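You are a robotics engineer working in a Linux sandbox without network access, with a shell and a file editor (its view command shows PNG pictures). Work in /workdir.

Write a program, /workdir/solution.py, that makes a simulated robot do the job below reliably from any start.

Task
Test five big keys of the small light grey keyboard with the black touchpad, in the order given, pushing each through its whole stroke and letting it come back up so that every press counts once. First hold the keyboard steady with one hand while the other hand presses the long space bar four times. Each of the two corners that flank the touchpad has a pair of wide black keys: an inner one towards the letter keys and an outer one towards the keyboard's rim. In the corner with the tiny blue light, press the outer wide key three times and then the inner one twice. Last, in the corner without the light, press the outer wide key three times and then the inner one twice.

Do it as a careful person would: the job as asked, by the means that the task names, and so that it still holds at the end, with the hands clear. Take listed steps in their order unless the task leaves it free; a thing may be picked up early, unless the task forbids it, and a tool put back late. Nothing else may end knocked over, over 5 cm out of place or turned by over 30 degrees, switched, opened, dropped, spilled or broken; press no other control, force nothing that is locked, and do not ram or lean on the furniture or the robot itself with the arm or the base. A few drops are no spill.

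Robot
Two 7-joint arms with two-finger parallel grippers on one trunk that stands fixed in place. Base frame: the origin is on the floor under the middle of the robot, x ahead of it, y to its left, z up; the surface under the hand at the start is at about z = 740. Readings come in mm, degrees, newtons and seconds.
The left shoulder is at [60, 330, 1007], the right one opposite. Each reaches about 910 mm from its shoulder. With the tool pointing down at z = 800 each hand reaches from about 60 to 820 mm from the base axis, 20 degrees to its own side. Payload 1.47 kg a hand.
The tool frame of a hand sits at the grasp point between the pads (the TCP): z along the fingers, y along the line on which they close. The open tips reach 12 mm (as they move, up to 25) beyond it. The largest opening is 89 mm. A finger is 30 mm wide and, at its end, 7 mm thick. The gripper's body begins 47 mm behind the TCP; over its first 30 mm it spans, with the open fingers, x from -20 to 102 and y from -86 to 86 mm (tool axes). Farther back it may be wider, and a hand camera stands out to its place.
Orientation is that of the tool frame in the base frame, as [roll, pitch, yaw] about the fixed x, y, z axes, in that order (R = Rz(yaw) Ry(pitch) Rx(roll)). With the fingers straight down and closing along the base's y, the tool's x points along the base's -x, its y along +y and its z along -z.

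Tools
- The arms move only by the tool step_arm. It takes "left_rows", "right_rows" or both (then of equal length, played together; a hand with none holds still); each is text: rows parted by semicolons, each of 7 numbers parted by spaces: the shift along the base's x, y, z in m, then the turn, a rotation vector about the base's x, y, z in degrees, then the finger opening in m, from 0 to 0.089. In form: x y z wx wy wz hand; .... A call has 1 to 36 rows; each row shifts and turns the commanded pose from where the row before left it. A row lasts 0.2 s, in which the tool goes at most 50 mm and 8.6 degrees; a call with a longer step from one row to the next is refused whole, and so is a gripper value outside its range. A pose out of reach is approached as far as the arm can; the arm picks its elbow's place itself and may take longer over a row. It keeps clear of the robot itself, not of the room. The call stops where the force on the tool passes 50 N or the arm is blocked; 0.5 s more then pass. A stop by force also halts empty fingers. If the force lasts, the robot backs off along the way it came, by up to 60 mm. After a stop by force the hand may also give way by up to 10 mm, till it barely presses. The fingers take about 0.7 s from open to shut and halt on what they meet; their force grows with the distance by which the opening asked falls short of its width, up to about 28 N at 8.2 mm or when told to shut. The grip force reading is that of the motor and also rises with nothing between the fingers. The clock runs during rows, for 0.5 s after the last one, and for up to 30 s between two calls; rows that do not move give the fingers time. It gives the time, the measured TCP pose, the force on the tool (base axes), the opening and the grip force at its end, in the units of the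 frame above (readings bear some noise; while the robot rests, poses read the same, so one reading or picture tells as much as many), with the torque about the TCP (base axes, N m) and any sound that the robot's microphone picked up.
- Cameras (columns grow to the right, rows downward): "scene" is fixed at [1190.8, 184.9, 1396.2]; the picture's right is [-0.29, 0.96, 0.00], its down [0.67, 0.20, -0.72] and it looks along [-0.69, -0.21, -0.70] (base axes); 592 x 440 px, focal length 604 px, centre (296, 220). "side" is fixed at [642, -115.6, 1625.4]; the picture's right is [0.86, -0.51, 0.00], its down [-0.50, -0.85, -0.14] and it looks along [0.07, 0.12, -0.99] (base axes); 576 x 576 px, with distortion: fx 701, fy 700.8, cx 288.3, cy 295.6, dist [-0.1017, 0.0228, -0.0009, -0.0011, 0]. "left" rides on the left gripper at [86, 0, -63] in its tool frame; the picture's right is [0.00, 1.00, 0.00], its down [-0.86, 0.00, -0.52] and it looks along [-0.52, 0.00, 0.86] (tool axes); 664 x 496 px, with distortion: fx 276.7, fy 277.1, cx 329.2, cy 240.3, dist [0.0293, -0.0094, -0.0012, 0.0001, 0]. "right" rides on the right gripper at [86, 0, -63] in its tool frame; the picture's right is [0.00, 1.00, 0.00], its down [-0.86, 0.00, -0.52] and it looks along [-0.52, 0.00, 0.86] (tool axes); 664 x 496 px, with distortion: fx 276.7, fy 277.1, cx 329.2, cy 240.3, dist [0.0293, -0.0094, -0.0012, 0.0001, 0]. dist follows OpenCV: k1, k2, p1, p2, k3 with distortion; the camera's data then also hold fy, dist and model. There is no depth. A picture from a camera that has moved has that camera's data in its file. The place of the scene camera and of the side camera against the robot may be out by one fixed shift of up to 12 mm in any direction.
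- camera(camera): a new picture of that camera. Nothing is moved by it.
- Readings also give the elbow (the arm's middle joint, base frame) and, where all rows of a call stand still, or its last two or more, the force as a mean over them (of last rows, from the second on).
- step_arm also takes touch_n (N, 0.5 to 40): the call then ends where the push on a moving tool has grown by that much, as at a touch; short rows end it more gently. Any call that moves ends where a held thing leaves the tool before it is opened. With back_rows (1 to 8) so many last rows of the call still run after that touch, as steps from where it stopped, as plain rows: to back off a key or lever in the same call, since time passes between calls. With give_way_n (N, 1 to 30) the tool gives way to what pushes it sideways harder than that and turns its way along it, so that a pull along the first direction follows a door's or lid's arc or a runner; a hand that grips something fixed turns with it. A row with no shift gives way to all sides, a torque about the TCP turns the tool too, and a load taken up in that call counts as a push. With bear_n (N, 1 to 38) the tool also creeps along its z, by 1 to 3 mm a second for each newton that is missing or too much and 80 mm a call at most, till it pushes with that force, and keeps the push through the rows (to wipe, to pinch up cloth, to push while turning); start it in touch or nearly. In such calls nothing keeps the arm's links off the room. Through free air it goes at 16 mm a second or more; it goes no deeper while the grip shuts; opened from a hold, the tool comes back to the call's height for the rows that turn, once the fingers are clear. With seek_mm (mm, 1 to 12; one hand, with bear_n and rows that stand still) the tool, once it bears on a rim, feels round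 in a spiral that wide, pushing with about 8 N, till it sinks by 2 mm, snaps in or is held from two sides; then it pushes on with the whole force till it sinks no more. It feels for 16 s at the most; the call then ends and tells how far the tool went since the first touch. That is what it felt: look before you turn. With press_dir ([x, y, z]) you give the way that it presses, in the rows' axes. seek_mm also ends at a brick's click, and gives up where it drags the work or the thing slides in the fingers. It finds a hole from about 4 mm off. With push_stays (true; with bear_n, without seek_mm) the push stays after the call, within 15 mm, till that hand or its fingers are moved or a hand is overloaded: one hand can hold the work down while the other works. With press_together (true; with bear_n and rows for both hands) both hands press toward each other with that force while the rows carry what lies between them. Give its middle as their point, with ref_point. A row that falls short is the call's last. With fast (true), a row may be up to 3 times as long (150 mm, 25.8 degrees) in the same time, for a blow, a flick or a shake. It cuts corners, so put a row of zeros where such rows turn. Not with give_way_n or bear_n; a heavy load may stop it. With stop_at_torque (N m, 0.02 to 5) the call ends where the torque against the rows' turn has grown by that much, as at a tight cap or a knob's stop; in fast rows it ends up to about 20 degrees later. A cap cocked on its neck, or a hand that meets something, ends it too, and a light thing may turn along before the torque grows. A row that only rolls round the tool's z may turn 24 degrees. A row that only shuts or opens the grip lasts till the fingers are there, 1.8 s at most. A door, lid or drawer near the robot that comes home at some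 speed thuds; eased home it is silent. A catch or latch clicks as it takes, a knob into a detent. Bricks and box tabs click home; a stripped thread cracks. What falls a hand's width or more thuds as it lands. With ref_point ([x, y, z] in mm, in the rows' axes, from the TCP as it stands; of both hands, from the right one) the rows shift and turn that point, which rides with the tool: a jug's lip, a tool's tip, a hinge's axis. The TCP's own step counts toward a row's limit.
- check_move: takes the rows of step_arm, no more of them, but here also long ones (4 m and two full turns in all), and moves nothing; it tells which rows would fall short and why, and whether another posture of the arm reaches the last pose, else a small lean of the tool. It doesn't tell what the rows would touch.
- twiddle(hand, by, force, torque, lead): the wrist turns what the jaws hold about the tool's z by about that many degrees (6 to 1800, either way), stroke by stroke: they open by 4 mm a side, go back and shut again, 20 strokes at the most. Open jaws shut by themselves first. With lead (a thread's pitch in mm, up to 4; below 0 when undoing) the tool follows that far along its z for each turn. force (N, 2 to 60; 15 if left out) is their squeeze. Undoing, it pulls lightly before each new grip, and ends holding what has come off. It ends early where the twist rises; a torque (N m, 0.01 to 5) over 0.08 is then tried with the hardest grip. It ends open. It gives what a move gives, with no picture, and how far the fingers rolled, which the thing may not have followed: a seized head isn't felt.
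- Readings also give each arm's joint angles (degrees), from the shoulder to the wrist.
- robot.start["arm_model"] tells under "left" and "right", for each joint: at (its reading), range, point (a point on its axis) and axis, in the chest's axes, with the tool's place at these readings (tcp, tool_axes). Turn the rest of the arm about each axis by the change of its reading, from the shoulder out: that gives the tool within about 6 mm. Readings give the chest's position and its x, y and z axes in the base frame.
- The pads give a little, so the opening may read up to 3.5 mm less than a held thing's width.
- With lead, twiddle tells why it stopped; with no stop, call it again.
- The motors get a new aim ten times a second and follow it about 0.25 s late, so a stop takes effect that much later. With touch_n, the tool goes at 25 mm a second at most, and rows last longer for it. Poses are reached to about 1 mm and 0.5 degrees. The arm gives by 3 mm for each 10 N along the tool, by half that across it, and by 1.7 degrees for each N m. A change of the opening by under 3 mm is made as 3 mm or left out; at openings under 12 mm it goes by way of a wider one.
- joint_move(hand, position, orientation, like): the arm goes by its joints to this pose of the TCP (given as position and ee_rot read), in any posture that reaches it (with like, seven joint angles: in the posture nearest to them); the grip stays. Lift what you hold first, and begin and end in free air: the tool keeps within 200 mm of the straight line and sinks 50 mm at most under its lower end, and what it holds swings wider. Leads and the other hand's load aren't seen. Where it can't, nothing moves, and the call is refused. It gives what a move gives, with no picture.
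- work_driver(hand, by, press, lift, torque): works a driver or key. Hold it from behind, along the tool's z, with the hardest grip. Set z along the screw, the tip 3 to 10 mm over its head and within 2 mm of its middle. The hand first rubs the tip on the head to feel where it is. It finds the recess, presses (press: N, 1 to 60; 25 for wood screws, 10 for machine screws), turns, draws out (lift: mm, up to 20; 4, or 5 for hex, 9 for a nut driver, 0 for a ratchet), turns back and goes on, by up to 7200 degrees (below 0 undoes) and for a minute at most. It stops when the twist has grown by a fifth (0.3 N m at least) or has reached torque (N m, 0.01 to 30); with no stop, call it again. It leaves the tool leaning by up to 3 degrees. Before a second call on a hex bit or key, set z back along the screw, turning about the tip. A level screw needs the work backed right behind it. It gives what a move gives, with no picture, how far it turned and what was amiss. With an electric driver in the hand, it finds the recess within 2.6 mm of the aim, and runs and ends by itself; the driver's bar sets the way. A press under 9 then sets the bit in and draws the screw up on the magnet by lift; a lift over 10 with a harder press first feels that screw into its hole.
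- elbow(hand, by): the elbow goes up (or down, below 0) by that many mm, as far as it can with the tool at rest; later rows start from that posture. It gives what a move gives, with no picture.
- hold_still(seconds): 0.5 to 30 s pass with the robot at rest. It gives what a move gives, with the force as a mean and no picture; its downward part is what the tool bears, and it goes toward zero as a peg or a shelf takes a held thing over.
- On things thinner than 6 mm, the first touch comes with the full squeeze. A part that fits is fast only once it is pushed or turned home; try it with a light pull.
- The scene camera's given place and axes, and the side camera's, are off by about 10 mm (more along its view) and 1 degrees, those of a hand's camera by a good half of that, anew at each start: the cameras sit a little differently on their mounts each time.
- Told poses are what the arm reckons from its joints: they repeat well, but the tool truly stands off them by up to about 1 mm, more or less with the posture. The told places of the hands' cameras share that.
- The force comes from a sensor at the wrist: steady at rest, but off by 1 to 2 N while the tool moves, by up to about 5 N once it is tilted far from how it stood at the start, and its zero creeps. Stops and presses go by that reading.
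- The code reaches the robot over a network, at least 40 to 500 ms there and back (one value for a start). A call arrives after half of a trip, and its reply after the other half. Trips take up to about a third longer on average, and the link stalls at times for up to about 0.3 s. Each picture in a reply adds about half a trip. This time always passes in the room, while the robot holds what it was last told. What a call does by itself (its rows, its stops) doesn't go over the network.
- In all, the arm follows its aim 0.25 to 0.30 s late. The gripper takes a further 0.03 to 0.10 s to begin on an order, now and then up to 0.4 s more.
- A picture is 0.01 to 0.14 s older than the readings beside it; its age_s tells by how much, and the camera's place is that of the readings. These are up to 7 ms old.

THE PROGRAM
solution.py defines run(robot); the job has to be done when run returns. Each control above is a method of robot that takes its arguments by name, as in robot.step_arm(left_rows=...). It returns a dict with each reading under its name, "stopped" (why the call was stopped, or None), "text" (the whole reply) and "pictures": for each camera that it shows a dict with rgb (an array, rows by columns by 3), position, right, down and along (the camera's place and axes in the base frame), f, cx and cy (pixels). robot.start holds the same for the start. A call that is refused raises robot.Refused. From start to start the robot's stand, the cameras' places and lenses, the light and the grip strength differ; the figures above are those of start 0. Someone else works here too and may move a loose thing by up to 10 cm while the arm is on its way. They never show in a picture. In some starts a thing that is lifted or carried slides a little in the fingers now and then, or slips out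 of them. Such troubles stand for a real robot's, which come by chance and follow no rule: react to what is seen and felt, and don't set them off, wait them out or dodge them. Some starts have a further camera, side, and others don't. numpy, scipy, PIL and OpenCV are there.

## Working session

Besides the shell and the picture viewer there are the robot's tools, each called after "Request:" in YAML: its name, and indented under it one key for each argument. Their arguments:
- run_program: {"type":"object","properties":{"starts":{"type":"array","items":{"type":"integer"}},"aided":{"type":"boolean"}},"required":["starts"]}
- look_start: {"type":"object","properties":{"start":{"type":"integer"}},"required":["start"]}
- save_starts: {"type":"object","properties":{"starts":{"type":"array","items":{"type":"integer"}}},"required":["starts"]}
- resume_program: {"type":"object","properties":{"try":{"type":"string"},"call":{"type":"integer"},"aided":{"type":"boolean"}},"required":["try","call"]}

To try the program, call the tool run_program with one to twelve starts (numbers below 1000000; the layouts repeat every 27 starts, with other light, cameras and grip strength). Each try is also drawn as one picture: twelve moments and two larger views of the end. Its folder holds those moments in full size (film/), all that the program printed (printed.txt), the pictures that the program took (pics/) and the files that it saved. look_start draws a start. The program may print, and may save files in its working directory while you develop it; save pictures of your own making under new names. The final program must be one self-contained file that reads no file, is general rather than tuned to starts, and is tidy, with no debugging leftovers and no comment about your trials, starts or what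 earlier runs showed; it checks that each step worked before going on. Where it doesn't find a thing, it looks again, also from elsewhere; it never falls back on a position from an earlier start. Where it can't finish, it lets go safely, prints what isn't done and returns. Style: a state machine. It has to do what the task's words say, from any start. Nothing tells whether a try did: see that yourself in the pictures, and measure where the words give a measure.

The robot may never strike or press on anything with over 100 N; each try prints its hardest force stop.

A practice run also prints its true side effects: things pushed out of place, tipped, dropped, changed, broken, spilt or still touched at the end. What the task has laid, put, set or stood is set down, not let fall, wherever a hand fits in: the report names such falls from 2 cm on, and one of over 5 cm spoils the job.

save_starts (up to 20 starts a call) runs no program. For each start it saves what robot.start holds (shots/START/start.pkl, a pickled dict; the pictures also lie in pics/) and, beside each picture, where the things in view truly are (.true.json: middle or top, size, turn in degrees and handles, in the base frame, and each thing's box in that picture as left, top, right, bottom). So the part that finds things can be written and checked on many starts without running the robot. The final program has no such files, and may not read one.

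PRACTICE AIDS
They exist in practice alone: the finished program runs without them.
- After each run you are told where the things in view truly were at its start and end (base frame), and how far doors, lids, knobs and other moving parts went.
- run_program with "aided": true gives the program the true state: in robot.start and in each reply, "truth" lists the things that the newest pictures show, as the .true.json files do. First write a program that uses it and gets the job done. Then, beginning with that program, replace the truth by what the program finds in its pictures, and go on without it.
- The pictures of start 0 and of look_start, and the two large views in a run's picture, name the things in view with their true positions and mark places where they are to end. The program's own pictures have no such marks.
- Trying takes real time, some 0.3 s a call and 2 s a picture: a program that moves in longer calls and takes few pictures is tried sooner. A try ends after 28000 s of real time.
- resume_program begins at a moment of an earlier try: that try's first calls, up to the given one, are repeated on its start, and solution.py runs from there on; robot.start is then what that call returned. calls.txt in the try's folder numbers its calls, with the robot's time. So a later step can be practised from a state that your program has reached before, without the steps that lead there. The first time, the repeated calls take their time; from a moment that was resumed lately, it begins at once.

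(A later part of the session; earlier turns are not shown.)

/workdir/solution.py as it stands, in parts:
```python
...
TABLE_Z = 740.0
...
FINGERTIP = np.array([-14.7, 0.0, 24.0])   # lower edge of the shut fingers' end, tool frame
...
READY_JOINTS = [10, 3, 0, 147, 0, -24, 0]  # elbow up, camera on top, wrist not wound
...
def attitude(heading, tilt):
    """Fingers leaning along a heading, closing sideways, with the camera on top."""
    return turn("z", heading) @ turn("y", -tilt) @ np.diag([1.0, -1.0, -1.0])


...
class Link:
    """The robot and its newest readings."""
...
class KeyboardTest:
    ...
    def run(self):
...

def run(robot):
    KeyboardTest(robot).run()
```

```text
truly, at the end (base frame, mm): mini keyboard middle [754.0, 3.0, 746.0], turned -124.0 degrees; space key middle [723.0, 24.0, 754.0], slid to -0.0 (shut 0.0, open 1.0); play key middle [809.0, 26.0, 754.0], slid to -0.0 (shut 0.0, open 1.0); stop key middle [795.0, 32.0, 754.0], slid to -0.0 (shut 0.0, open 1.0); copy key middle [753.0, -57.0, 754.0], slid to -0.0 (shut 0.0, open 1.0); mute key middle [743.0, -46.0, 754.0], slid to -0.0 (shut 0.0, open 1.0); memory stick middle [565.0, -332.0, 775.0], turned -90.0 degrees; touch screen middle [741.0, -283.0, 765.0], turned -94.0 degrees; usb hub middle [565.0, -360.0, 749.0], turned -90.0 degrees; reversing camera lead middle [683.0, -77.0, 744.0]; coiled black cable middle [808.0, 153.0, 747.0]; ctrl key middle [754.0, 71.0, 754.0], slid to -0.0 (shut 0.0, open 1.0); equals key middle [720.0, -48.0, 754.0], slid to -0.0 (shut 0.0, open 1.0); close bracket key middle [712.0, -43.0, 754.0], slid to -0.0 (shut 0.0, open 1.0); slash key middle [704.0, -38.0, 754.0], slid to -0.0 (shut 0.0, open 1.0); alt key middle [746.0, 59.0, 754.0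], slid to -0.0 (shut 0.0, open 1.0)
truly, parts that move: space key slides from 0 (shut) to 1 (open) mm: -0 at the start, -0 to 1 on the way, -0 at the end; play key slides from 0 (shut) to 1 (open) mm: -0 at the start, -0 to 1 on the way, -0 at the end; stop key slides from 0 (shut) to 1 (open) mm: -0 at the start, -0 to 1 on the way, -0 at the end; copy key slides from 0 (shut) to 1 (open) mm: -0 at the start, -0 to 1 on the way, -0 at the end; mute key slides from 0 (shut) to 1 (open) mm: -0 at the start, -0 to 1 on the way, -0 at the end; up arrow key slides from 0 (shut) to 1 (open) mm: -0 at the start, -0 to -0 on the way, -0 at the end; slash key slides from 0 (shut) to 1 (open) mm: -0 at the start, -0 to -0 on the way, -0 at the end; close bracket key slides from 0 (shut) to 1 (open) mm: -0 at the start, -0 to -0 on the way, -0 at the end
space bar: press 1 of 4, 7.8 N at the bottom
space bar: press 2 of 4, 8.3 N at the bottom
space bar: press 3 of 4, 7.2 N at the bottom
space bar: press 4 of 4, 10.2 N at the bottom
outer key of the lit corner: press 1 of 3, 7.8 N at the bottom
outer key of the lit corner: press 2 of 3, 8.7 N at the bottom
outer key of the lit corner: press 3 of 3, 9.6 N at the bottom
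inner key of the lit corner: press 1 of 2, 7.1 N at the bottom
inner key of the lit corner: press 2 of 2, 7.0 N at the bottom
outer key of the unlit corner: press 1 of 3, 7.8 N at the bottom
outer key of the unlit corner: press 2 of 3, 7.6 N at the bottom
outer key of the unlit corner: press 3 of 3, 9.3 N at the bottom
inner key of the unlit corner: press 1 of 2, 8.4 N at the bottom
inner key of the unlit corner: press 2 of 2, 9.0 N at the bottom
All five keys are tested.

start 211: the program ran to its end; ended at 159 s after 131 calls; force stops 0; side effects: none; picture: runs/025_start211/film.png
truly, at the start (base frame, mm): mini keyboard middle [704.0, -47.0, 746.0], turned -124.0 degrees; space key middle [672.0, -26.0, 754.0], slid to -0.0 (shut 0.0, open 1.0); play key middle [759.0, -24.0, 754.0], slid to -0.0 (shut 0.0, open 1.0); stop key middle [745.0, -18.0, 754.0], slid to -0.0 (shut 0.0, open 1.0); copy key middle [703.0, -107.0, 754.0], slid to -0.0 (shut 0.0, open 1.0); mute key middle [692.0, -96.0, 754.0], slid to -0.0 (shut 0.0, open 1.0); memory stick middle [515.0, -382.0, 775.0], turned -90.0 degrees; reversing camera lead middle [633.0, -127.0, 744.0]; up arrow key middle [646.0, -82.0, 754.0], slid to -0.0 (shut 0.0, open 1.0); enter key middle [645.0, -66.0, 754.0], slid to -0.0 (shut 0.0, open 1.0); slash key middle [654.0, -88.0, 754.0], slid to -0.0 (shut 0.0, open 1.0); forward arrow key middle [652.0, -73.0, 754.0], slid to -0.0 (shut 0.0, open 1.0); close bracket key middle [662.0, -93.0, 754.0], slid to -0.0 (shut 0.0, open 1.0); quote key middle [660.0, -78.0, 754.0], slid to -0.0 (shut 0.0, open 1.0); back arrow key middle [659.0, -64.0, 754.0], slid to -0.0 (shut 0.0, open 1.0); del key middle [657.0, -49.0, 754.0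], slid to -0.0 (shut 0.0, open 1.0)
truly, at the end (base frame, mm): mini keyboard middle [705.0, -47.0, 746.0], turned -124.0 degrees; space key middle [673.0, -25.0, 754.0], slid to -0.0 (shut 0.0, open 1.0); play key middle [760.0, -23.0, 754.0], slid to -0.0 (shut 0.0, open 1.0); stop key middle [746.0, -18.0, 754.0], slid to -0.0 (shut 0.0, open 1.0); copy key middle [704.0, -106.0, 754.0], slid to -0.0 (shut 0.0, open 1.0); mute key middle [693.0, -95.0, 754.0], slid to -0.0 (shut 0.0, open 1.0); touch screen middle [691.0, -333.0, 765.0], turned -94.0 degrees; memory stick middle [515.0, -382.0, 775.0], turned -90.0 degrees; reversing camera lead middle [633.0, -127.0, 744.0]; equals key middle [671.0, -98.0, 754.0], slid to -0.0 (shut 0.0, open 1.0); close bracket key middle [663.0, -93.0, 754.0], slid to -0.0 (shut 0.0, open 1.0); slash key middle [655.0, -87.0, 754.0], slid to -0.0 (shut 0.0, open 1.0); up arrow key middle [647.0, -82.0, 754.0], slid to -0.0 (shut 0.0, open 1.0); minus key middle [677.0, -89.0, 754.0], slid to -0.0 (shut 0.0, open 1.0); open bracket key middle [669.0, -83.0, 754.0], slid to -0.0 (shut 0.0, open 1.0); quote key middle [661.0, -78.0, 754.0], slid to -0.0 (shut 0.0, open 1.0)
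truly, parts that move: space key slides from 0 (shut) to 1 (open) mm: -0 at the start, -0 to 1 on the way, -0 at the end; play key slides from 0 (shut) to 1 (open) mm: -0 at the start, -0 to 1 on the way, -0 at the end; stop key slides from 0 (shut) to 1 (open) mm: -0 at the start, -0 to 1 on the way, -0 at the end; copy key slides from 0 (shut) to 1 (open) mm: -0 at the start, -0 to 1 on the way, -0 at the end; mute key slides from 0 (shut) to 1 (open) mm: -0 at the start, -0 to 1 on the way, -0 at the end; up arrow key slides from 0 (shut) to 1 (open) mm: -0 at the start, -0 to -0 on the way, -0 at the end; enter key slides from 0 (shut) to 1 (open) mm: -0 at the start, -0 to -0 on the way, -0 at the end; slash key slides from 0 (shut) to 1 (open) mm: -0 at the start, -0 to -0 on the way, -0 at the end
space bar: press 1 of 4, 8.6 N at the bottom
space bar: press 2 of 4, 8.6 N at the bottom
space bar: press 3 of 4, 8.9 N at the bottom
space bar: press 4 of 4, 9.5 N at the bottom
outer key of the lit corner: press 1 of 3, 7.5 N at the bottom
outer key of the lit corner: press 2 of 3, 8.0 N at the bottom
outer key of the lit corner: press 3 of 3, 9.2 N at the bottom
inner key of the lit corner: press 1 of 2, 9.0 N at the bottom
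inner key of the lit corner: press 2 of 2, 7.2 N at the bottom
outer key of the unlit corner: press 1 of 3, 8.1 N at the bottom
outer key of the unlit corner: press 2 of 3, 8.3 N at the bottom
outer key of the unlit corner: press 3 of 3, 9.3 N at the bottom
inner key of the unlit corner: press 1 of 2, 9.5 N at the bottom
inner key of the unlit corner: press 2 of 2, 8.6 N at the bottom
All five keys are tested.

start 212: the program ran to its end; ended at 232 s after 164 calls; force stops 0; side effects: none; picture: runs/025_start212/film.png
truly, at the start (base frame, mm): mini keyboard middle [754.0, 3.0, 746.0], turned -124.0 degrees; space key middle [722.0, 24.0, 754.0], slid to -0.0 (shut 0.0, open 1.0); play key middle [809.0, 26.0, 754.0], slid to -0.0 (shut 0.0, open 1.0); stop key middle [795.0, 32.0, 754.0], slid to -0.0 (shut 0.0, open 1.0); copy key middle [753.0, -57.0, 754.0], slid to -0.0 (shut 0.0, open 1.0); mute key middle [742.0, -46.0, 754.0], slid to -0.0 (shut 0.0, open 1.0); memory stick middle [565.0, -332.0, 775.0], turned -90.0 degrees; usb hub middle [565.0, -360.0, 749.0], turned -90.0 degrees; enter key middle [695.0, -16.0, 754.0], slid to -0.0 (shut 0.0, open 1.0); del key middle [707.0, 1.0, 754.0], slid to -0.0 (shut 0.0, open 1.0); up arrow key middle [696.0, -32.0, 754.0], slid to -0.0 (shut 0.0, open 1.0); forward arrow key middle [702.0, -23.0, 754.0], slid to -0.0 (shut 0.0, open 1.0); back arrow key middle [709.0, -14.0, 754.0], slid to -0.0 (shut 0.0, open 1.0); dot key middle [715.0, -5.0, 754.0], slid to -0.0 (shut 0.0, open 1.0); comma key middle [721.0, 5.0, 754.0], slid to -0.0 (shut 0.0, open 1.0); fn key middle [738.0, 48.0, 754.0], slid to -0.0 (shut 0.0, open 1.0)
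truly, at the end (base frame, mm): mini keyboard middle [754.0, 3.0, 746.0], turned -124.0 degrees; space key middle [723.0, 24.0, 754.0], slid to -0.0 (shut 0.0, open 1.0); play key middle [809.0, 26.0, 754.0], slid to -0.0 (shut 0.0, open 1.0); stop key middle [795.0, 32.0, 754.0], slid to -0.0 (shut 0.0, open 1.0); copy key middle [753.0, -57.0, 754.0], slid to -0.0 (shut 0.0, open 1.0); mute key middle [743.0, -46.0, 754.0], slid to -0.0 (shut 0.0, open 1.0); memory stick middle [565.0, -332.0, 775.0], turned -90.0 degrees; touch screen middle [741.0, -283.0, 765.0], turned -94.0 degrees; usb hub middle [565.0, -360.0, 749.0], turned -90.0 degrees; reversing camera lead middle [683.0, -77.0, 744.0]; coiled black cable middle [808.0, 153.0, 747.0]; equals key middle [720.0, -48.0, 754.0], slid to -0.0 (shut 0.0, open 1.0); close bracket key middle [712.0, -43.0, 754.0], slid to -0.0 (shut 0.0, open 1.0); ctrl key middle [754.0, 71.0, 754.0], slid to -0.0 (shut 0.0, open 1.0); slash key middle [704.0, -38.0, 754.0], slid to -0.0 (shut 0.0, open 1.0); up arrow key middle [697.0, -32.0, 754.0], slid to -0.0 (shut 0.0, open 1.0)
truly, parts that move: space key slides from 0 (shut) to 1 (open) mm: -0 at the start, -0 to 1 on the way, -0 at the end; play key slides from 0 (shut) to 1 (open) mm: -0 at the start, -0 to 1 on the way, -0 at the end; stop key slides from 0 (shut) to 1 (open) mm: -0 at the start, -0 to 1 on the way, -0 at the end; copy key slides from 0 (shut) to 1 (open) mm: -0 at the start, -0 to 1 on the way, -0 at the end; mute key slides from 0 (shut) to 1 (open) mm: -0 at the start, -0 to 1 on the way, -0 at the end; enter key slides from 0 (shut) to 1 (open) mm: -0 at the start, -0 to -0 on the way, -0 at the end; del key slides from 0 (shut) to 1 (open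) mm: -0 at the start, -0 to -0 on the way, -0 at the end; up arrow key slides from 0 (shut) to 1 (open) mm: -0 at the start, -0 to -0 on the way, -0 at the end
calibrate: joint_move was refused: it found no way there; nothing moved
space bar: press 1 of 4, 9.2 N at the bottom
space bar: press 2 of 4, 8.4 N at the bottom
space bar: press 3 of 4, 8.3 N at the bottom
space bar: press 4 of 4, 7.8 N at the bottom
outer key of the lit corner: press 1 of 3, 7.4 N at the bottom
outer key of the lit corner: press 2 of 3, 7.5 N at the bottom
outer key of the lit corner: press 3 of 3, 7.8 N at the bottom
inner key of the lit corner: press 1 of 2, 8.1 N at the bottom
inner key of the lit corner: press 2 of 2, 6.4 N at the bottom
outer key of the unlit corner: press 1 of 3, 8.4 N at the bottom
outer key of the unlit corner: press 2 of 3, 8.8 N at the bottom
outer key of the unlit corner: press 3 of 3, 8.1 N at the bottom
inner key of the unlit corner: press 1 of 2, 10.2 N at the bottom
inner key of the unlit corner: press 2 of 2, 9.0 N at the bottom
All five keys are tested.

start 213: the program ran to its end; ended at 194 s after 131 calls; force stops 0; side effects: none; picture: runs/025_start213/film.png
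truly, at the start (base frame, mm): mini keyboard middle [754.0, 3.0, 746.0], turned -124.0 degrees; space key middle [722.0, 24.0, 754.0], slid to -0.0 (shut 0.0, open 1.0); play key middle [809.0, 26.0, 754.0], slid to -0.0 (shut 0.0, open 1.0); stop key middle [795.0, 32.0, 754.0], slid to -0.0 (shut 0.0, open 1.0); copy key middle [753.0, -57.0, 754.0], slid to -0.0 (shut 0.0, open 1.0); mute key middle [742.0, -46.0, 754.0], slid to -0.0 (shut 0.0, open 1.0); fn key middle [738.0, 48.0, 754.0], slid to -0.0 (shut 0.0, open 1.0); alt key middle [746.0, 59.0, 754.0], slid to -0.0 (shut 0.0, open 1.0); ctrl key middle [754.0, 71.0, 754.0], slid to -0.0 (shut 0.0, open 1.0); del key middle [707.0, 1.0, 754.0], slid to -0.0 (shut 0.0, open 1.0); letter v key middle [746.0, 42.0, 754.0], slid to -0.0 (shut 0.0, open 1.0); letter b key middle [740.0, 33.0, 754.0], slid to -0.0 (shut 0.0, open 1.0); enter key middle [695.0, -16.0, 754.0], slid to -0.0 (shut 0.0, open 1.0); letter c key middle [753.0, 51.0, 754.0], slid to -0.0 (shut 0.0, open 1.0); letter n key middle [734.0, 23.0, 754.0], slid to -0.0 (shut 0.0, open 1.0); memory stick middle [565.0, -332.0, 775.0], turned -90.0 degrees
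truly, at the end (base frame, mm): mini keyboard middle [755.0, 3.0, 746.0], turned -124.0 degrees; space key middle [723.0, 24.0, 754.0], slid to -0.0 (shut 0.0, open 1.0); play key middle [810.0, 26.0, 754.0], slid to -0.0 (shut 0.0, open 1.0); stop key middle [796.0, 32.0, 754.0], slid to -0.0 (shut 0.0, open 1.0); copy key middle [753.0, -57.0, 754.0], slid to -0.0 (shut 0.0, open 1.0); mute key middle [743.0, -46.0, 754.0], slid to -0.0 (shut 0.0, open 1.0); touch screen middle [741.0, -283.0, 765.0], turned -94.0 degrees; usb hub middle [565.0, -360.0, 749.0], turned -90.0 degrees; reversing camera lead middle [683.0, -77.0, 744.0]; coiled black cable middle [808.0, 153.0, 747.0]; equals key middle [721.0, -48.0, 754.0], slid to -0.0 (shut 0.0, open 1.0); ctrl key middle [755.0, 71.0, 754.0], slid to -0.0 (shut 0.0, open 1.0); close bracket key middle [713.0, -43.0, 754.0], slid to -0.0 (shut 0.0, open 1.0); slash key middle [705.0, -38.0, 754.0], slid to -0.0 (shut 0.0, open 1.0); up arrow key middle [697.0, -32.0, 754.0], slid to -0.0 (shut 0.0, open 1.0); alt key middle [747.0, 59.0, 754.0], slid to -0.0 (shut 0.0, open 1.0)
truly, parts that move: space key slides from 0 (shut) to 1 (open) mm: -0 at the start, -0 to 1 on the way, -0 at the end; play key slides from 0 (shut) to 1 (open) mm: -0 at the start, -0 to 1 on the way, -0 at the end; stop key slides from 0 (shut) to 1 (open) mm: -0 at the start, -0 to 1 on the way, -0 at the end; copy key slides from 0 (shut) to 1 (open) mm: -0 at the start, -0 to 1 on the way, -0 at the end; mute key slides from 0 (shut) to 1 (open) mm: -0 at the start, -0 to 1 on the way, -0 at the end; fn key slides from 0 (shut) to 1 (open) mm: -0 at the start, -0 to -0 on the way, -0 at the end; alt key slides from 0 (shut) to 1 (open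) mm: -0 at the start, -0 to -0 on the way, -0 at the end; ctrl key slides from 0 (shut) to 1 (open) mm: -0 at the start, -0 to -0 on the way, -0 at the end
space bar: press 1 of 4, 6.8 N at the bottom
space bar: press 2 of 4, 8.2 N at the bottom
space bar: press 3 of 4, 8.1 N at the bottom
space bar: press 4 of 4, 8.6 N at the bottom
outer key of the lit corner: press 1 of 3, 9.1 N at the bottom
outer key of the lit corner: press 2 of 3, 8.1 N at the bottom
outer key of the lit corner: press 3 of 3, 8.1 N at the bottom
inner key of the lit corner: press 1 of 2, 8.1 N at the bottom
inner key of the lit corner: press 2 of 2, 7.6 N at the bottom
outer key of the unlit corner: press 1 of 3, 7.6 N at the bottom
outer key of the unlit corner: press 2 of 3, 8.9 N at the bottom
outer key of the unlit corner: press 3 of 3, 10.2 N at the bottom
inner key of the unlit corner: press 1 of 2, 8.3 N at the bottom
inner key of the unlit corner: press 2 of 2, 7.2 N at the bottom
All five keys are tested.
```

View /workdir/runs/025_start212/film.png

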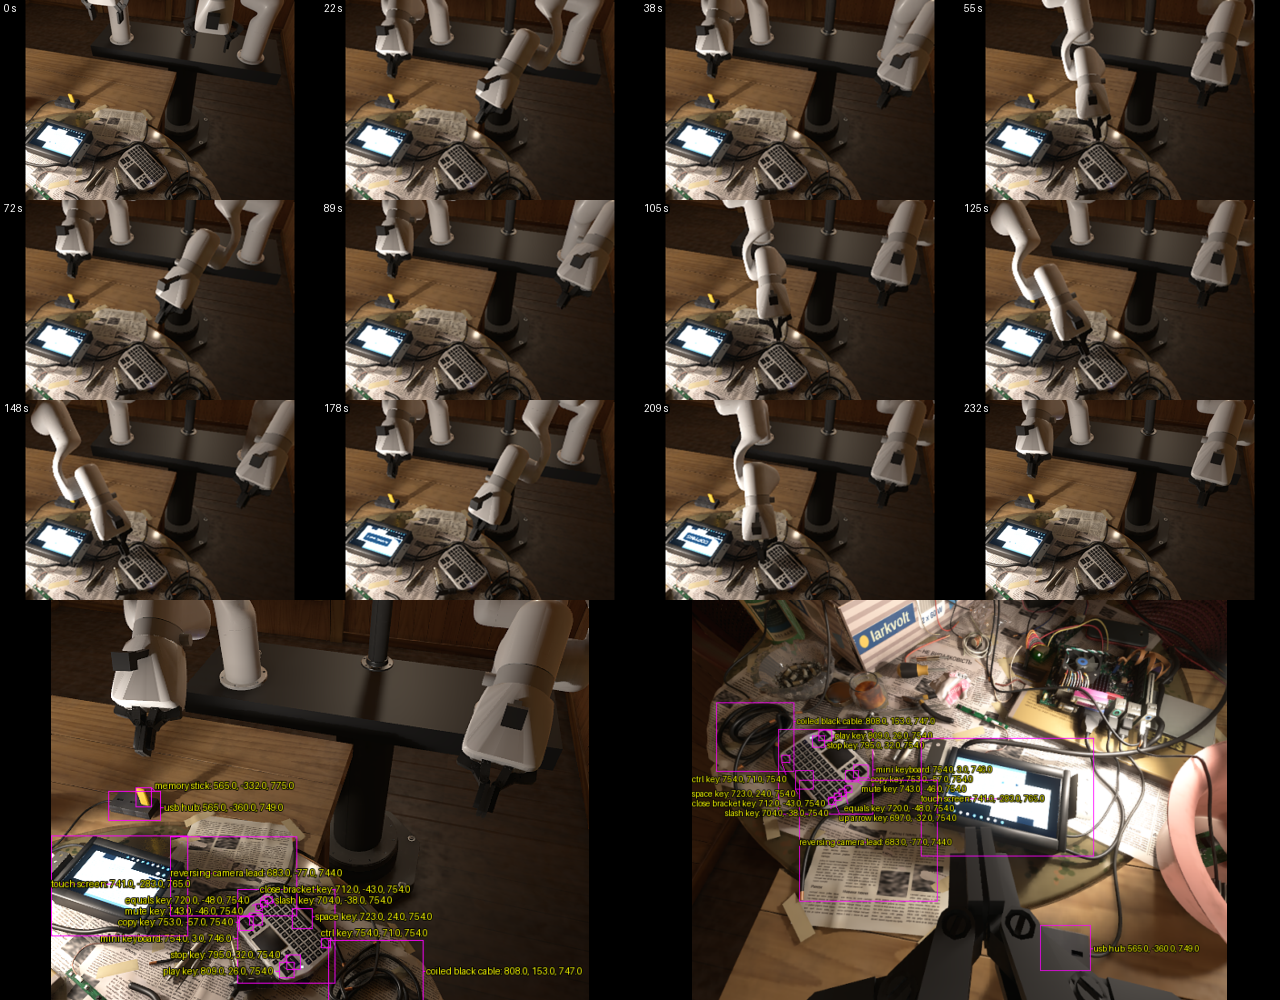

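View /workdir/runs/025_start216/film.png

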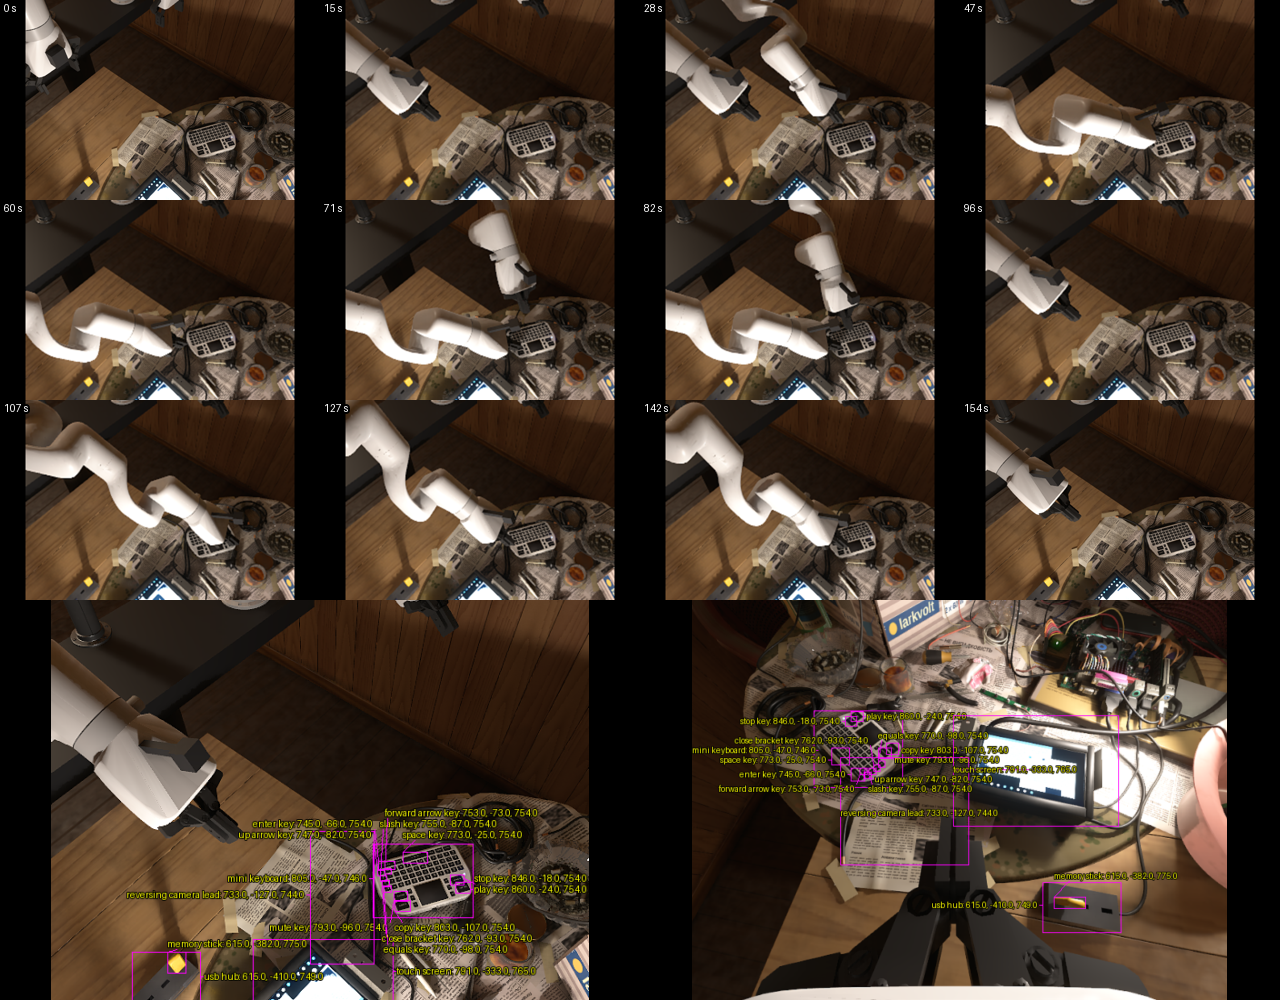

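```bash
cd /workdir/runs; ls 025_start212 025_start212/film; cut -c1-230 025_start212/calls.txt | sed -n 1,62p; grep -c joint_move 02[45]_*/calls.txt
```

```text
025_start212:
calls.txt
film
film.png
pics
printed.txt
solution.py

025_start212/film:
00_0s.png
01_22s.png
02_38s.png
03_55s.png
04_72s.png
05_89s.png
06_105s.png
07_125s.png
08_148s.png
09_178s.png
10_209s.png
11_232s.png
1 1.5 s step_arm
2 4.2 s step_arm
3 8.7 s joint_move
4 11.4 s step_arm
5 15.4 s joint_move
6 15.6 s camera
7 18.1 s joint_move
8 19.1 s joint_move
9 21.6 s step_arm
10 21.9 s camera
11 23.9 s step_arm
12 24.1 s camera
13 26.5 s step_arm
14 26.7 s camera
15 29.9 s step_arm
16 30.2 s camera
17 32.6 s step_arm
18 32.8 s camera
19 34.6 s step_arm
20 34.8 s camera
21 38.4 s step_arm
22 40.9 s joint_move
23 43.5 s step_arm
24 43.7 s camera
25 45.7 s step_arm
26 46.0 s camera
27 48.4 s step_arm
28 48.6 s camera
29 52.0 s step_arm
30 52.2 s camera
31 54.6 s step_arm
32 54.8 s camera
33 56.7 s step_arm
34 57.0 s camera
35 60.4 s step_arm
36 61.6 s step_arm
37 62.8 s joint_move
38 65.4 s joint_move
39 65.6 s camera
40 68.4 s joint_move
41 69.4 s joint_move
42 72.0 s step_arm
43 72.2 s camera
44 74.2 s step_arm
45 74.4 s camera
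46 76.8 s step_arm
47 77.0 s camera
48 80.2 s step_arm
49 80.5 s camera
50 82.9 s step_arm
51 83.1 s camera
52 84.9 s step_arm
53 85.2 s camera
54 88.6 s step_arm
55 91.1 s joint_move
56 93.7 s step_arm
57 93.9 s camera
58 95.9 s step_arm
59 96.1 s camera
60 98.5 s step_arm
61 98.7 s camera
62 101.9 s step_arm
024_start200/calls.txt:14
024_start201/calls.txt:14
024_start202/calls.txt:14
024_start203/calls.txt:14
024_start204/calls.txt:12
024_start205/calls.txt:9
025_start206/calls.txt:12
025_start207/calls.txt:14
025_start208/calls.txt:14
025_start209/calls.txt:14
025_start210/calls.txt:14
025_start211/calls.txt:14
025_start212/calls.txt:17
025_start213/calls.txt:13
025_start216/calls.txt:14
025_start219/calls.txt:9
025_start222/calls.txt:14
025_start243/calls.txt:9
```

```bash
cd /workdir; cp solution.py final_v6_backup.py; python - <<'E'
src=open('sol_v6.py').read()
src=src[:src.index("def run(robot):")]
src+='''def run(robot):
    link = Link(robot)
    print(list(robot.start.keys()))
    for n in ("left", "right"):
        print(n, robot.start[f"{n}_joint angles"], robot.start[f"{n}_position"], robot.start[f"{n}_ee_rot"])
    side = -1
    point, axes = np.array([620.0, 250.0 * side, TABLE_Z + 200]), attitude(-10.0 * side, 55.0)
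    for k in range(6):
        try:
            r = robot.joint_move(hand="right", position=(point - axes @ FINGERTIP).tolist(),
                          orientation=Rotation.from_matrix(axes).as_euler("xyz", degrees=True).tolist(),
                          like=READY_JOINTS)
            print(k, "ok", r["clock"], r["right_joint angles"], r["right_position"])
        except robot.Refused as e:
            print(k, "refused", e)
'''
open('solution.py','w').write(src)
E
```

```text
(no output)
```

Request:
resume_program:
  try: "025_start212"
  call: 35

```text
start 212: the program ran to its end; ended at 68 s after 6 calls; force stops 0; side effects: none; picture: runs/026_start212/film.png
truly, at the start (base frame, mm): mini keyboard middle [754.0, 3.0, 746.0], turned -124.0 degrees; space key middle [722.0, 24.0, 754.0], slid to -0.0 (shut 0.0, open 1.0); play key middle [809.0, 26.0, 754.0], slid to -0.0 (shut 0.0, open 1.0); stop key middle [795.0, 32.0, 754.0], slid to -0.0 (shut 0.0, open 1.0); copy key middle [753.0, -57.0, 754.0], slid to -0.0 (shut 0.0, open 1.0); mute key middle [742.0, -46.0, 754.0], slid to -0.0 (shut 0.0, open 1.0); memory stick middle [565.0, -332.0, 775.0], turned -90.0 degrees; usb hub middle [565.0, -360.0, 749.0], turned -90.0 degrees; enter key middle [695.0, -16.0, 754.0], slid to -0.0 (shut 0.0, open 1.0); del key middle [707.0, 1.0, 754.0], slid to -0.0 (shut 0.0, open 1.0); up arrow key middle [696.0, -32.0, 754.0], slid to -0.0 (shut 0.0, open 1.0); forward arrow key middle [702.0, -23.0, 754.0], slid to -0.0 (shut 0.0, open 1.0); back arrow key middle [709.0, -14.0, 754.0], slid to -0.0 (shut 0.0, open 1.0); dot key middle [715.0, -5.0, 754.0], slid to -0.0 (shut 0.0, open 1.0); comma key middle [721.0, 5.0, 754.0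], slid to -0.0 (shut 0.0, open 1.0); fn key middle [738.0, 48.0, 754.0], slid to -0.0 (shut 0.0, open 1.0)
truly, at the end (base frame, mm): mini keyboard middle [754.0, 3.0, 746.0], turned -124.0 degrees; space key middle [722.0, 24.0, 754.0], slid to -0.0 (shut 0.0, open 1.0); play key middle [809.0, 26.0, 754.0], slid to -0.0 (shut 0.0, open 1.0); stop key middle [795.0, 32.0, 754.0], slid to -0.0 (shut 0.0, open 1.0); copy key middle [753.0, -57.0, 754.0], slid to -0.0 (shut 0.0, open 1.0); mute key middle [742.0, -46.0, 754.0], slid to -0.0 (shut 0.0, open 1.0); memory stick middle [565.0, -332.0, 775.0], turned -90.0 degrees; touch screen middle [741.0, -283.0, 765.0], turned -94.0 degrees; usb hub middle [565.0, -360.0, 749.0], turned -90.0 degrees; reversing camera lead middle [683.0, -77.0, 744.0]; coiled black cable middle [808.0, 153.0, 747.0]; equals key middle [720.0, -48.0, 754.0], slid to -0.0 (shut 0.0, open 1.0); ctrl key middle [754.0, 71.0, 754.0], slid to -0.0 (shut 0.0, open 1.0); close bracket key middle [712.0, -43.0, 754.0], slid to -0.0 (shut 0.0, open 1.0); slash key middle [704.0, -38.0, 754.0], slid to -0.0 (shut 0.0, open 1.0); up arrow key middle [696.0, -32.0, 754.0], slid to -0.0 (shut 0.0, open 1.0)
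truly, parts that move: space key slides from 0 (shut) to 1 (open) mm: -0 at the start, -0 to -0 on the way, -0 at the end; play key slides from 0 (shut) to 1 (open) mm: -0 at the start, -0 to -0 on the way, -0 at the end; stop key slides from 0 (shut) to 1 (open) mm: -0 at the start, -0 to -0 on the way, -0 at the end; copy key slides from 0 (shut) to 1 (open) mm: -0 at the start, -0 to -0 on the way, -0 at the end; mute key slides from 0 (shut) to 1 (open) mm: -0 at the start, -0 to -0 on the way, -0 at the end; enter key slides from 0 (shut) to 1 (open) mm: -0 at the start, -0 to -0 on the way, -0 at the end; del key slides from 0 (shut) to 1 (open) mm: -0 at the start, -0 to -0 on the way, -0 at the end; up arrow key slides from 0 (shut) to 1 (open) mm: -0 at the start, -0 to -0 on the way, -0 at the end
['stopped', 'text', 'clock', 'left_position', 'left_ee_rot', 'left_ft_force', 'left_torque', 'left_grip_width', 'left_finger_force', 'left_joint angles', 'left_elbow', 'right_position', 'right_ee_rot', 'right_ft_force', 'right_torque', 'right_grip_width', 'right_finger_force', 'right_joint angles', 'right_elbow', "right joints allow a turn about the tool's z of", 'chest position', 'chest axes', 'pictures', 'arm_model']
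left [-14.1, 2.6, 20.2, 146.2, -6.4, -23.7, 2.6] [608.8, 251.8, 965.5] [-179.5, -55.0, -10.5]
right [-81.3, 22.8, 79.9, 137.5, -47.5, -6.3, 12.4] [611.4, -252.2, 966.0] [179.9, -49.6, 25.7]
0 ok 63.0 [-2.2, 2.4, 7.6, 146.2, -8.9, -23.7, 5.0] [608.8, -251.8, 966.4]
1 ok 63.9 [-2.3, 2.5, 7.7, 146.1, -8.8, -23.7, 5.0] [609.0, -251.8, 966.1]
2 ok 64.8 [-2.3, 2.5, 7.7, 146.1, -8.8, -23.7, 5.0] [609.0, -251.9, 966.1]
3 ok 65.8 [-2.3, 2.5, 7.7, 146.1, -8.8, -23.7, 5.0] [609.0, -251.8, 966.1]
4 ok 66.7 [-2.3, 2.5, 7.7, 146.1, -8.8, -23.7, 5.0] [609.0, -251.8, 966.1]
5 ok 67.6 [-2.3, 2.5, 7.7, 146.1, -8.8, -23.7, 5.0] [608.9, -251.8, 966.1]
```

```bash
cd /workdir; cp sol_v6.py solution.py; cmp solution.py runs/025_start212/solution.py && echo identical
```

```text
identical
```

Request:
run_program:
  starts: [1371,7342,31415,48211,90017,271828,555555,613007,804121,999331]

```text
start 1371: the program ran to its end; ended at 166 s after 129 calls; force stops 0; side effects: none; picture: runs/027_start1371/film.png
truly, at the start (base frame, mm): mini keyboard middle [754.0, 3.0, 746.0], turned -124.0 degrees; space key middle [722.0, 24.0, 754.0], slid to -0.0 (shut 0.0, open 1.0); play key middle [809.0, 26.0, 754.0], slid to -0.0 (shut 0.0, open 1.0); stop key middle [795.0, 32.0, 754.0], slid to -0.0 (shut 0.0, open 1.0); copy key middle [753.0, -57.0, 754.0], slid to -0.0 (shut 0.0, open 1.0); mute key middle [742.0, -46.0, 754.0], slid to -0.0 (shut 0.0, open 1.0); memory stick middle [565.0, -332.0, 775.0], turned -90.0 degrees; reversing camera lead middle [683.0, -77.0, 744.0]; touch screen middle [741.0, -283.0, 765.0], turned -94.0 degrees; usb hub middle [565.0, -360.0, 749.0], turned -90.0 degrees; up arrow key middle [696.0, -32.0, 754.0], slid to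 -0.0 (shut 0.0, open 1.0); slash key middle [704.0, -38.0, 754.0], slid to -0.0 (shut 0.0, open 1.0); close bracket key middle [712.0, -43.0, 754.0], slid to -0.0 (shut 0.0, open 1.0); equals key middle [720.0, -48.0, 754.0], slid to -0.0 (shut 0.0, open 1.0); forward arrow key middle [702.0, -23.0, 754.0], slid to -0.0 (shut 0.0, open 1.0); quote key middle [710.0, -28.0, 754.0], slid to -0.0 (shut 0.0, open 1.0)
truly, at the end (base frame, mm): mini keyboard middle [755.0, 3.0, 746.0], turned -124.0 degrees; space key middle [723.0, 25.0, 754.0], slid to -0.0 (shut 0.0, open 1.0); play key middle [810.0, 26.0, 754.0], slid to -0.0 (shut 0.0, open 1.0); stop key middle [795.0, 32.0, 754.0], slid to -0.0 (shut 0.0, open 1.0); copy key middle [754.0, -57.0, 754.0], slid to -0.0 (shut 0.0, open 1.0); mute key middle [743.0, -46.0, 754.0], slid to -0.0 (shut 0.0, open 1.0); memory stick middle [565.0, -332.0, 775.0], turned -90.0 degrees; touch screen middle [741.0, -283.0, 765.0], turned -94.0 degrees; usb hub middle [565.0, -360.0, 749.0], turned -90.0 degrees; reversing camera lead middle [683.0, -77.0, 744.0]; coiled black cable middle [808.0, 153.0, 747.0]; ctrl key middle [754.0, 71.0, 754.0], slid to -0.0 (shut 0.0, open 1.0); equals key middle [721.0, -48.0, 754.0], slid to -0.0 (shut 0.0, open 1.0); close bracket key middle [713.0, -43.0, 754.0], slid to -0.0 (shut 0.0, open 1.0); slash key middle [705.0, -37.0, 754.0], slid to -0.0 (shut 0.0, open 1.0); alt key middle [746.0, 59.0, 754.0], slid to -0.0 (shut 0.0, open 1.0)
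truly, parts that move: space key slides from 0 (shut) to 1 (open) mm: -0 at the start, -0 to 1 on the way, -0 at the end; play key slides from 0 (shut) to 1 (open) mm: -0 at the start, -0 to 1 on the way, -0 at the end; stop key slides from 0 (shut) to 1 (open) mm: -0 at the start, -0 to 1 on the way, -0 at the end; copy key slides from 0 (shut) to 1 (open) mm: -0 at the start, -0 to 1 on the way, -0 at the end; mute key slides from 0 (shut) to 1 (open) mm: -0 at the start, -0 to 1 on the way, -0 at the end; up arrow key slides from 0 (shut) to 1 (open) mm: -0 at the start, -0 to -0 on the way, -0 at the end; slash key slides from 0 (shut) to 1 (open) mm: -0 at the start, -0 to -0 on the way, -0 at the end; close bracket key slides from 0 (shut) to 1 (open) mm: -0 at the start, -0 to -0 on the way, -0 at the end
space bar: press 1 of 4, 8.1 N at the bottom
space bar: press 2 of 4, 9.4 N at the bottom
space bar: press 3 of 4, 7.6 N at the bottom
space bar: press 4 of 4, 8.4 N at the bottom
outer key of the lit corner: press 1 of 3, 9.4 N at the bottom
outer key of the lit corner: press 2 of 3, 8.5 N at the bottom
outer key of the lit corner: press 3 of 3, 8.4 N at the bottom
inner key of the lit corner: press 1 of 2, 8.1 N at the bottom
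inner key of the lit corner: press 2 of 2, 7.6 N at the bottom
outer key of the unlit corner: press 1 of 3, 9.4 N at the bottom
outer key of the unlit corner: press 2 of 3, 7.5 N at the bottom
outer key of the unlit corner: press 3 of 3, 7.7 N at the bottom
inner key of the unlit corner: press 1 of 2, 8.4 N at the bottom
inner key of the unlit corner: press 2 of 2, 8.4 N at the bottom
All five keys are tested.

start 7342: the program ran to its end; ended at 158 s after 132 calls; force stops 0; side effects: none; picture: runs/027_start7342/film.png
truly, at the start (base frame, mm): mini keyboard middle [754.0, 3.0, 746.0], turned -124.0 degrees; space key middle [722.0, 24.0, 754.0], slid to -0.0 (shut 0.0, open 1.0); play key middle [809.0, 26.0, 754.0], slid to -0.0 (shut 0.0, open 1.0); stop key middle [795.0, 32.0, 754.0], slid to -0.0 (shut 0.0, open 1.0); copy key middle [753.0, -57.0, 754.0], slid to -0.0 (shut 0.0, open 1.0); mute key middle [742.0, -46.0, 754.0], slid to -0.0 (shut 0.0, open 1.0); memory stick middle [565.0, -332.0, 775.0], turned -90.0 degrees; usb hub middle [565.0, -360.0, 749.0], turned -90.0 degrees; touch screen middle [741.0, -283.0, 765.0], turned -94.0 degrees; reversing camera lead middle [683.0, -77.0, 744.0]; up arrow key middle [696.0, -32.0, 754.0], slid to -0.0 (shut 0.0, open 1.0); slash key middle [704.0, -38.0, 754.0], slid to -0.0 (shut 0.0, open 1.0); close bracket key middle [712.0, -43.0, 754.0], slid to -0.0 (shut 0.0, open 1.0); equals key middle [720.0, -48.0, 754.0], slid to -0.0 (shut 0.0, open 1.0); forward arrow key middle [702.0, -23.0, 754.0], slid to -0.0 (shut 0.0, open 1.0); enter key middle [695.0, -16.0, 754.0], slid to -0.0 (shut 0.0, open 1.0)
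truly, at the end (base frame, mm): mini keyboard middle [754.0, 3.0, 746.0], turned -124.0 degrees; space key middle [723.0, 24.0, 754.0], slid to -0.0 (shut 0.0, open 1.0); play key middle [809.0, 26.0, 754.0], slid to -0.0 (shut 0.0, open 1.0); stop key middle [795.0, 32.0, 754.0], slid to -0.0 (shut 0.0, open 1.0); copy key middle [753.0, -57.0, 754.0], slid to -0.0 (shut 0.0, open 1.0); mute key middle [742.0, -46.0, 754.0], slid to -0.0 (shut 0.0, open 1.0); memory stick middle [565.0, -332.0, 775.0], turned -90.0 degrees; usb hub middle [565.0, -360.0, 749.0], turned -90.0 degrees; touch screen middle [741.0, -283.0, 765.0], turned -94.0 degrees; reversing camera lead middle [683.0, -77.0, 744.0]; coiled black cable middle [808.0, 153.0, 747.0]; equals key middle [720.0, -48.0, 754.0], slid to -0.0 (shut 0.0, open 1.0); ctrl key middle [754.0, 71.0, 754.0], slid to -0.0 (shut 0.0, open 1.0); close bracket key middle [712.0, -43.0, 754.0], slid to -0.0 (shut 0.0, open 1.0); slash key middle [704.0, -38.0, 754.0], slid to -0.0 (shut 0.0, open 1.0); up arrow key middle [696.0, -32.0, 754.0], slid to -0.0 (shut 0.0, open 1.0)
truly, parts that move: space key slides from 0 (shut) to 1 (open) mm: -0 at the start, -0 to 1 on the way, -0 at the end; play key slides from 0 (shut) to 1 (open) mm: -0 at the start, -0 to 1 on the way, -0 at the end; stop key slides from 0 (shut) to 1 (open) mm: -0 at the start, -0 to 1 on the way, -0 at the end; copy key slides from 0 (shut) to 1 (open) mm: -0 at the start, -0 to 1 on the way, -0 at the end; mute key slides from 0 (shut) to 1 (open) mm: -0 at the start, -0 to 1 on the way, -0 at the end; up arrow key slides from 0 (shut) to 1 (open) mm: -0 at the start, -0 to -0 on the way, -0 at the end; slash key slides from 0 (shut) to 1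 (open) mm: -0 at the start, -0 to -0 on the way, -0 at the end; close bracket key slides from 0 (shut) to 1 (open) mm: -0 at the start, -0 to -0 on the way, -0 at the end
space bar: press 1 of 4, 7.9 N at the bottom
space bar: press 2 of 4, 7.1 N at the bottom
space bar: press 3 of 4, 8.7 N at the bottom
space bar: press 4 of 4, 7.4 N at the bottom
outer key of the lit corner: press 1 of 3, 9.8 N at the bottom
outer key of the lit corner: press 2 of 3, 7.8 N at the bottom
outer key of the lit corner: press 3 of 3, 8.9 N at the bottom
inner key of the lit corner: press 1 of 2, 8.6 N at the bottom
inner key of the lit corner: press 2 of 2, 7.3 N at the bottom
outer key of the unlit corner: press 1 of 3, 10.1 N at the bottom
outer key of the unlit corner: press 2 of 3, 7.5 N at the bottom
outer key of the unlit corner: press 3 of 3, 9.8 N at the bottom
inner key of the unlit corner: press 1 of 2, 8.9 N at the bottom
inner key of the unlit corner: press 2 of 2, 8.9 N at the bottom
All five keys are tested.

start 31415: the program ran to its end; ended at 170 s after 130 calls; force stops 0; side effects: none; picture: runs/027_start31415/film.png
truly, at the start (base frame, mm): mini keyboard middle [704.0, -47.0, 746.0], turned -124.0 degrees; space key middle [672.0, -26.0, 754.0], slid to -0.0 (shut 0.0, open 1.0); play key middle [759.0, -24.0, 754.0], slid to -0.0 (shut 0.0, open 1.0); stop key middle [745.0, -18.0, 754.0], slid to -0.0 (shut 0.0, open 1.0); copy key middle [703.0, -107.0, 754.0], slid to -0.0 (shut 0.0, open 1.0); mute key middle [692.0, -96.0, 754.0], slid to -0.0 (shut 0.0, open 1.0); memory stick middle [515.0, -382.0, 775.0], turned -90.0 degrees; reversing camera lead middle [633.0, -127.0, 744.0]; usb hub middle [515.0, -410.0, 749.0],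 turned -90.0 degrees; up arrow key middle [646.0, -82.0, 754.0], slid to -0.0 (shut 0.0, open 1.0); slash key middle [654.0, -88.0, 754.0], slid to -0.0 (shut 0.0, open 1.0); enter key middle [645.0, -66.0, 754.0], slid to -0.0 (shut 0.0, open 1.0); forward arrow key middle [652.0, -73.0, 754.0], slid to -0.0 (shut 0.0, open 1.0); close bracket key middle [662.0, -93.0, 754.0], slid to -0.0 (shut 0.0, open 1.0); quote key middle [660.0, -78.0, 754.0], slid to -0.0 (shut 0.0, open 1.0); equals key middle [670.0, -98.0, 754.0], slid to -0.0 (shut 0.0, open 1.0)
truly, at the end (base frame, mm): mini keyboard middle [705.0, -47.0, 746.0], turned -124.0 degrees; space key middle [673.0, -25.0, 754.0], slid to -0.0 (shut 0.0, open 1.0); play key middle [760.0, -24.0, 754.0], slid to -0.0 (shut 0.0, open 1.0); stop key middle [746.0, -18.0, 754.0], slid to -0.0 (shut 0.0, open 1.0); copy key middle [704.0, -106.0, 754.0], slid to -0.0 (shut 0.0, open 1.0); mute key middle [693.0, -95.0, 754.0], slid to -0.0 (shut 0.0, open 1.0); touch screen middle [691.0, -333.0, 765.0], turned -94.0 degrees; memory stick middle [515.0, -382.0, 775.0], turned -90.0 degrees; reversing camera lead middle [633.0, -127.0, 744.0]; equals key middle [671.0, -98.0, 754.0], slid to -0.0 (shut 0.0, open 1.0); close bracket key middle [663.0, -93.0, 754.0], slid to -0.0 (shut 0.0, open 1.0); slash key middle [655.0, -87.0, 754.0], slid to -0.0 (shut 0.0, open 1.0); up arrow key middle [647.0, -82.0, 754.0], slid to -0.0 (shut 0.0, open 1.0); minus key middle [677.0, -89.0, 754.0], slid to -0.0 (shut 0.0, open 1.0); open bracket key middle [669.0, -83.0, 754.0], slid to -0.0 (shut 0.0, open 1.0); quote key middle [661.0, -78.0, 754.0], slid to -0.0 (shut 0.0, open 1.0)
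truly, parts that move: space key slides from 0 (shut) to 1 (open) mm: -0 at the start, -0 to 1 on the way, -0 at the end; play key slides from 0 (shut) to 1 (open) mm: -0 at the start, -0 to 1 on the way, -0 at the end; stop key slides from 0 (shut) to 1 (open) mm: -0 at the start, -0 to 1 on the way, -0 at the end; copy key slides from 0 (shut) to 1 (open) mm: -0 at the start, -0 to 1 on the way, -0 at the end; mute key slides from 0 (shut) to 1 (open) mm: -0 at the start, -0 to 1 on the way, -0 at the end; up arrow key slides from 0 (shut) to 1 (open) mm: -0 at the start, -0 to -0 on the way, -0 at the end; slash key slides from 0 (shut) to 1 (open) mm: -0 at the start, -0 to -0 on the way, -0 at the end; enter key slides from 0 (shut) to 1 (open) mm: -0 at the start, -0 to -0 on the way, -0 at the end
space bar: press 1 of 4, 7.9 N at the bottom
space bar: press 2 of 4, 10.4 N at the bottom
space bar: press 3 of 4, 7.7 N at the bottom
space bar: press 4 of 4, 8.8 N at the bottom
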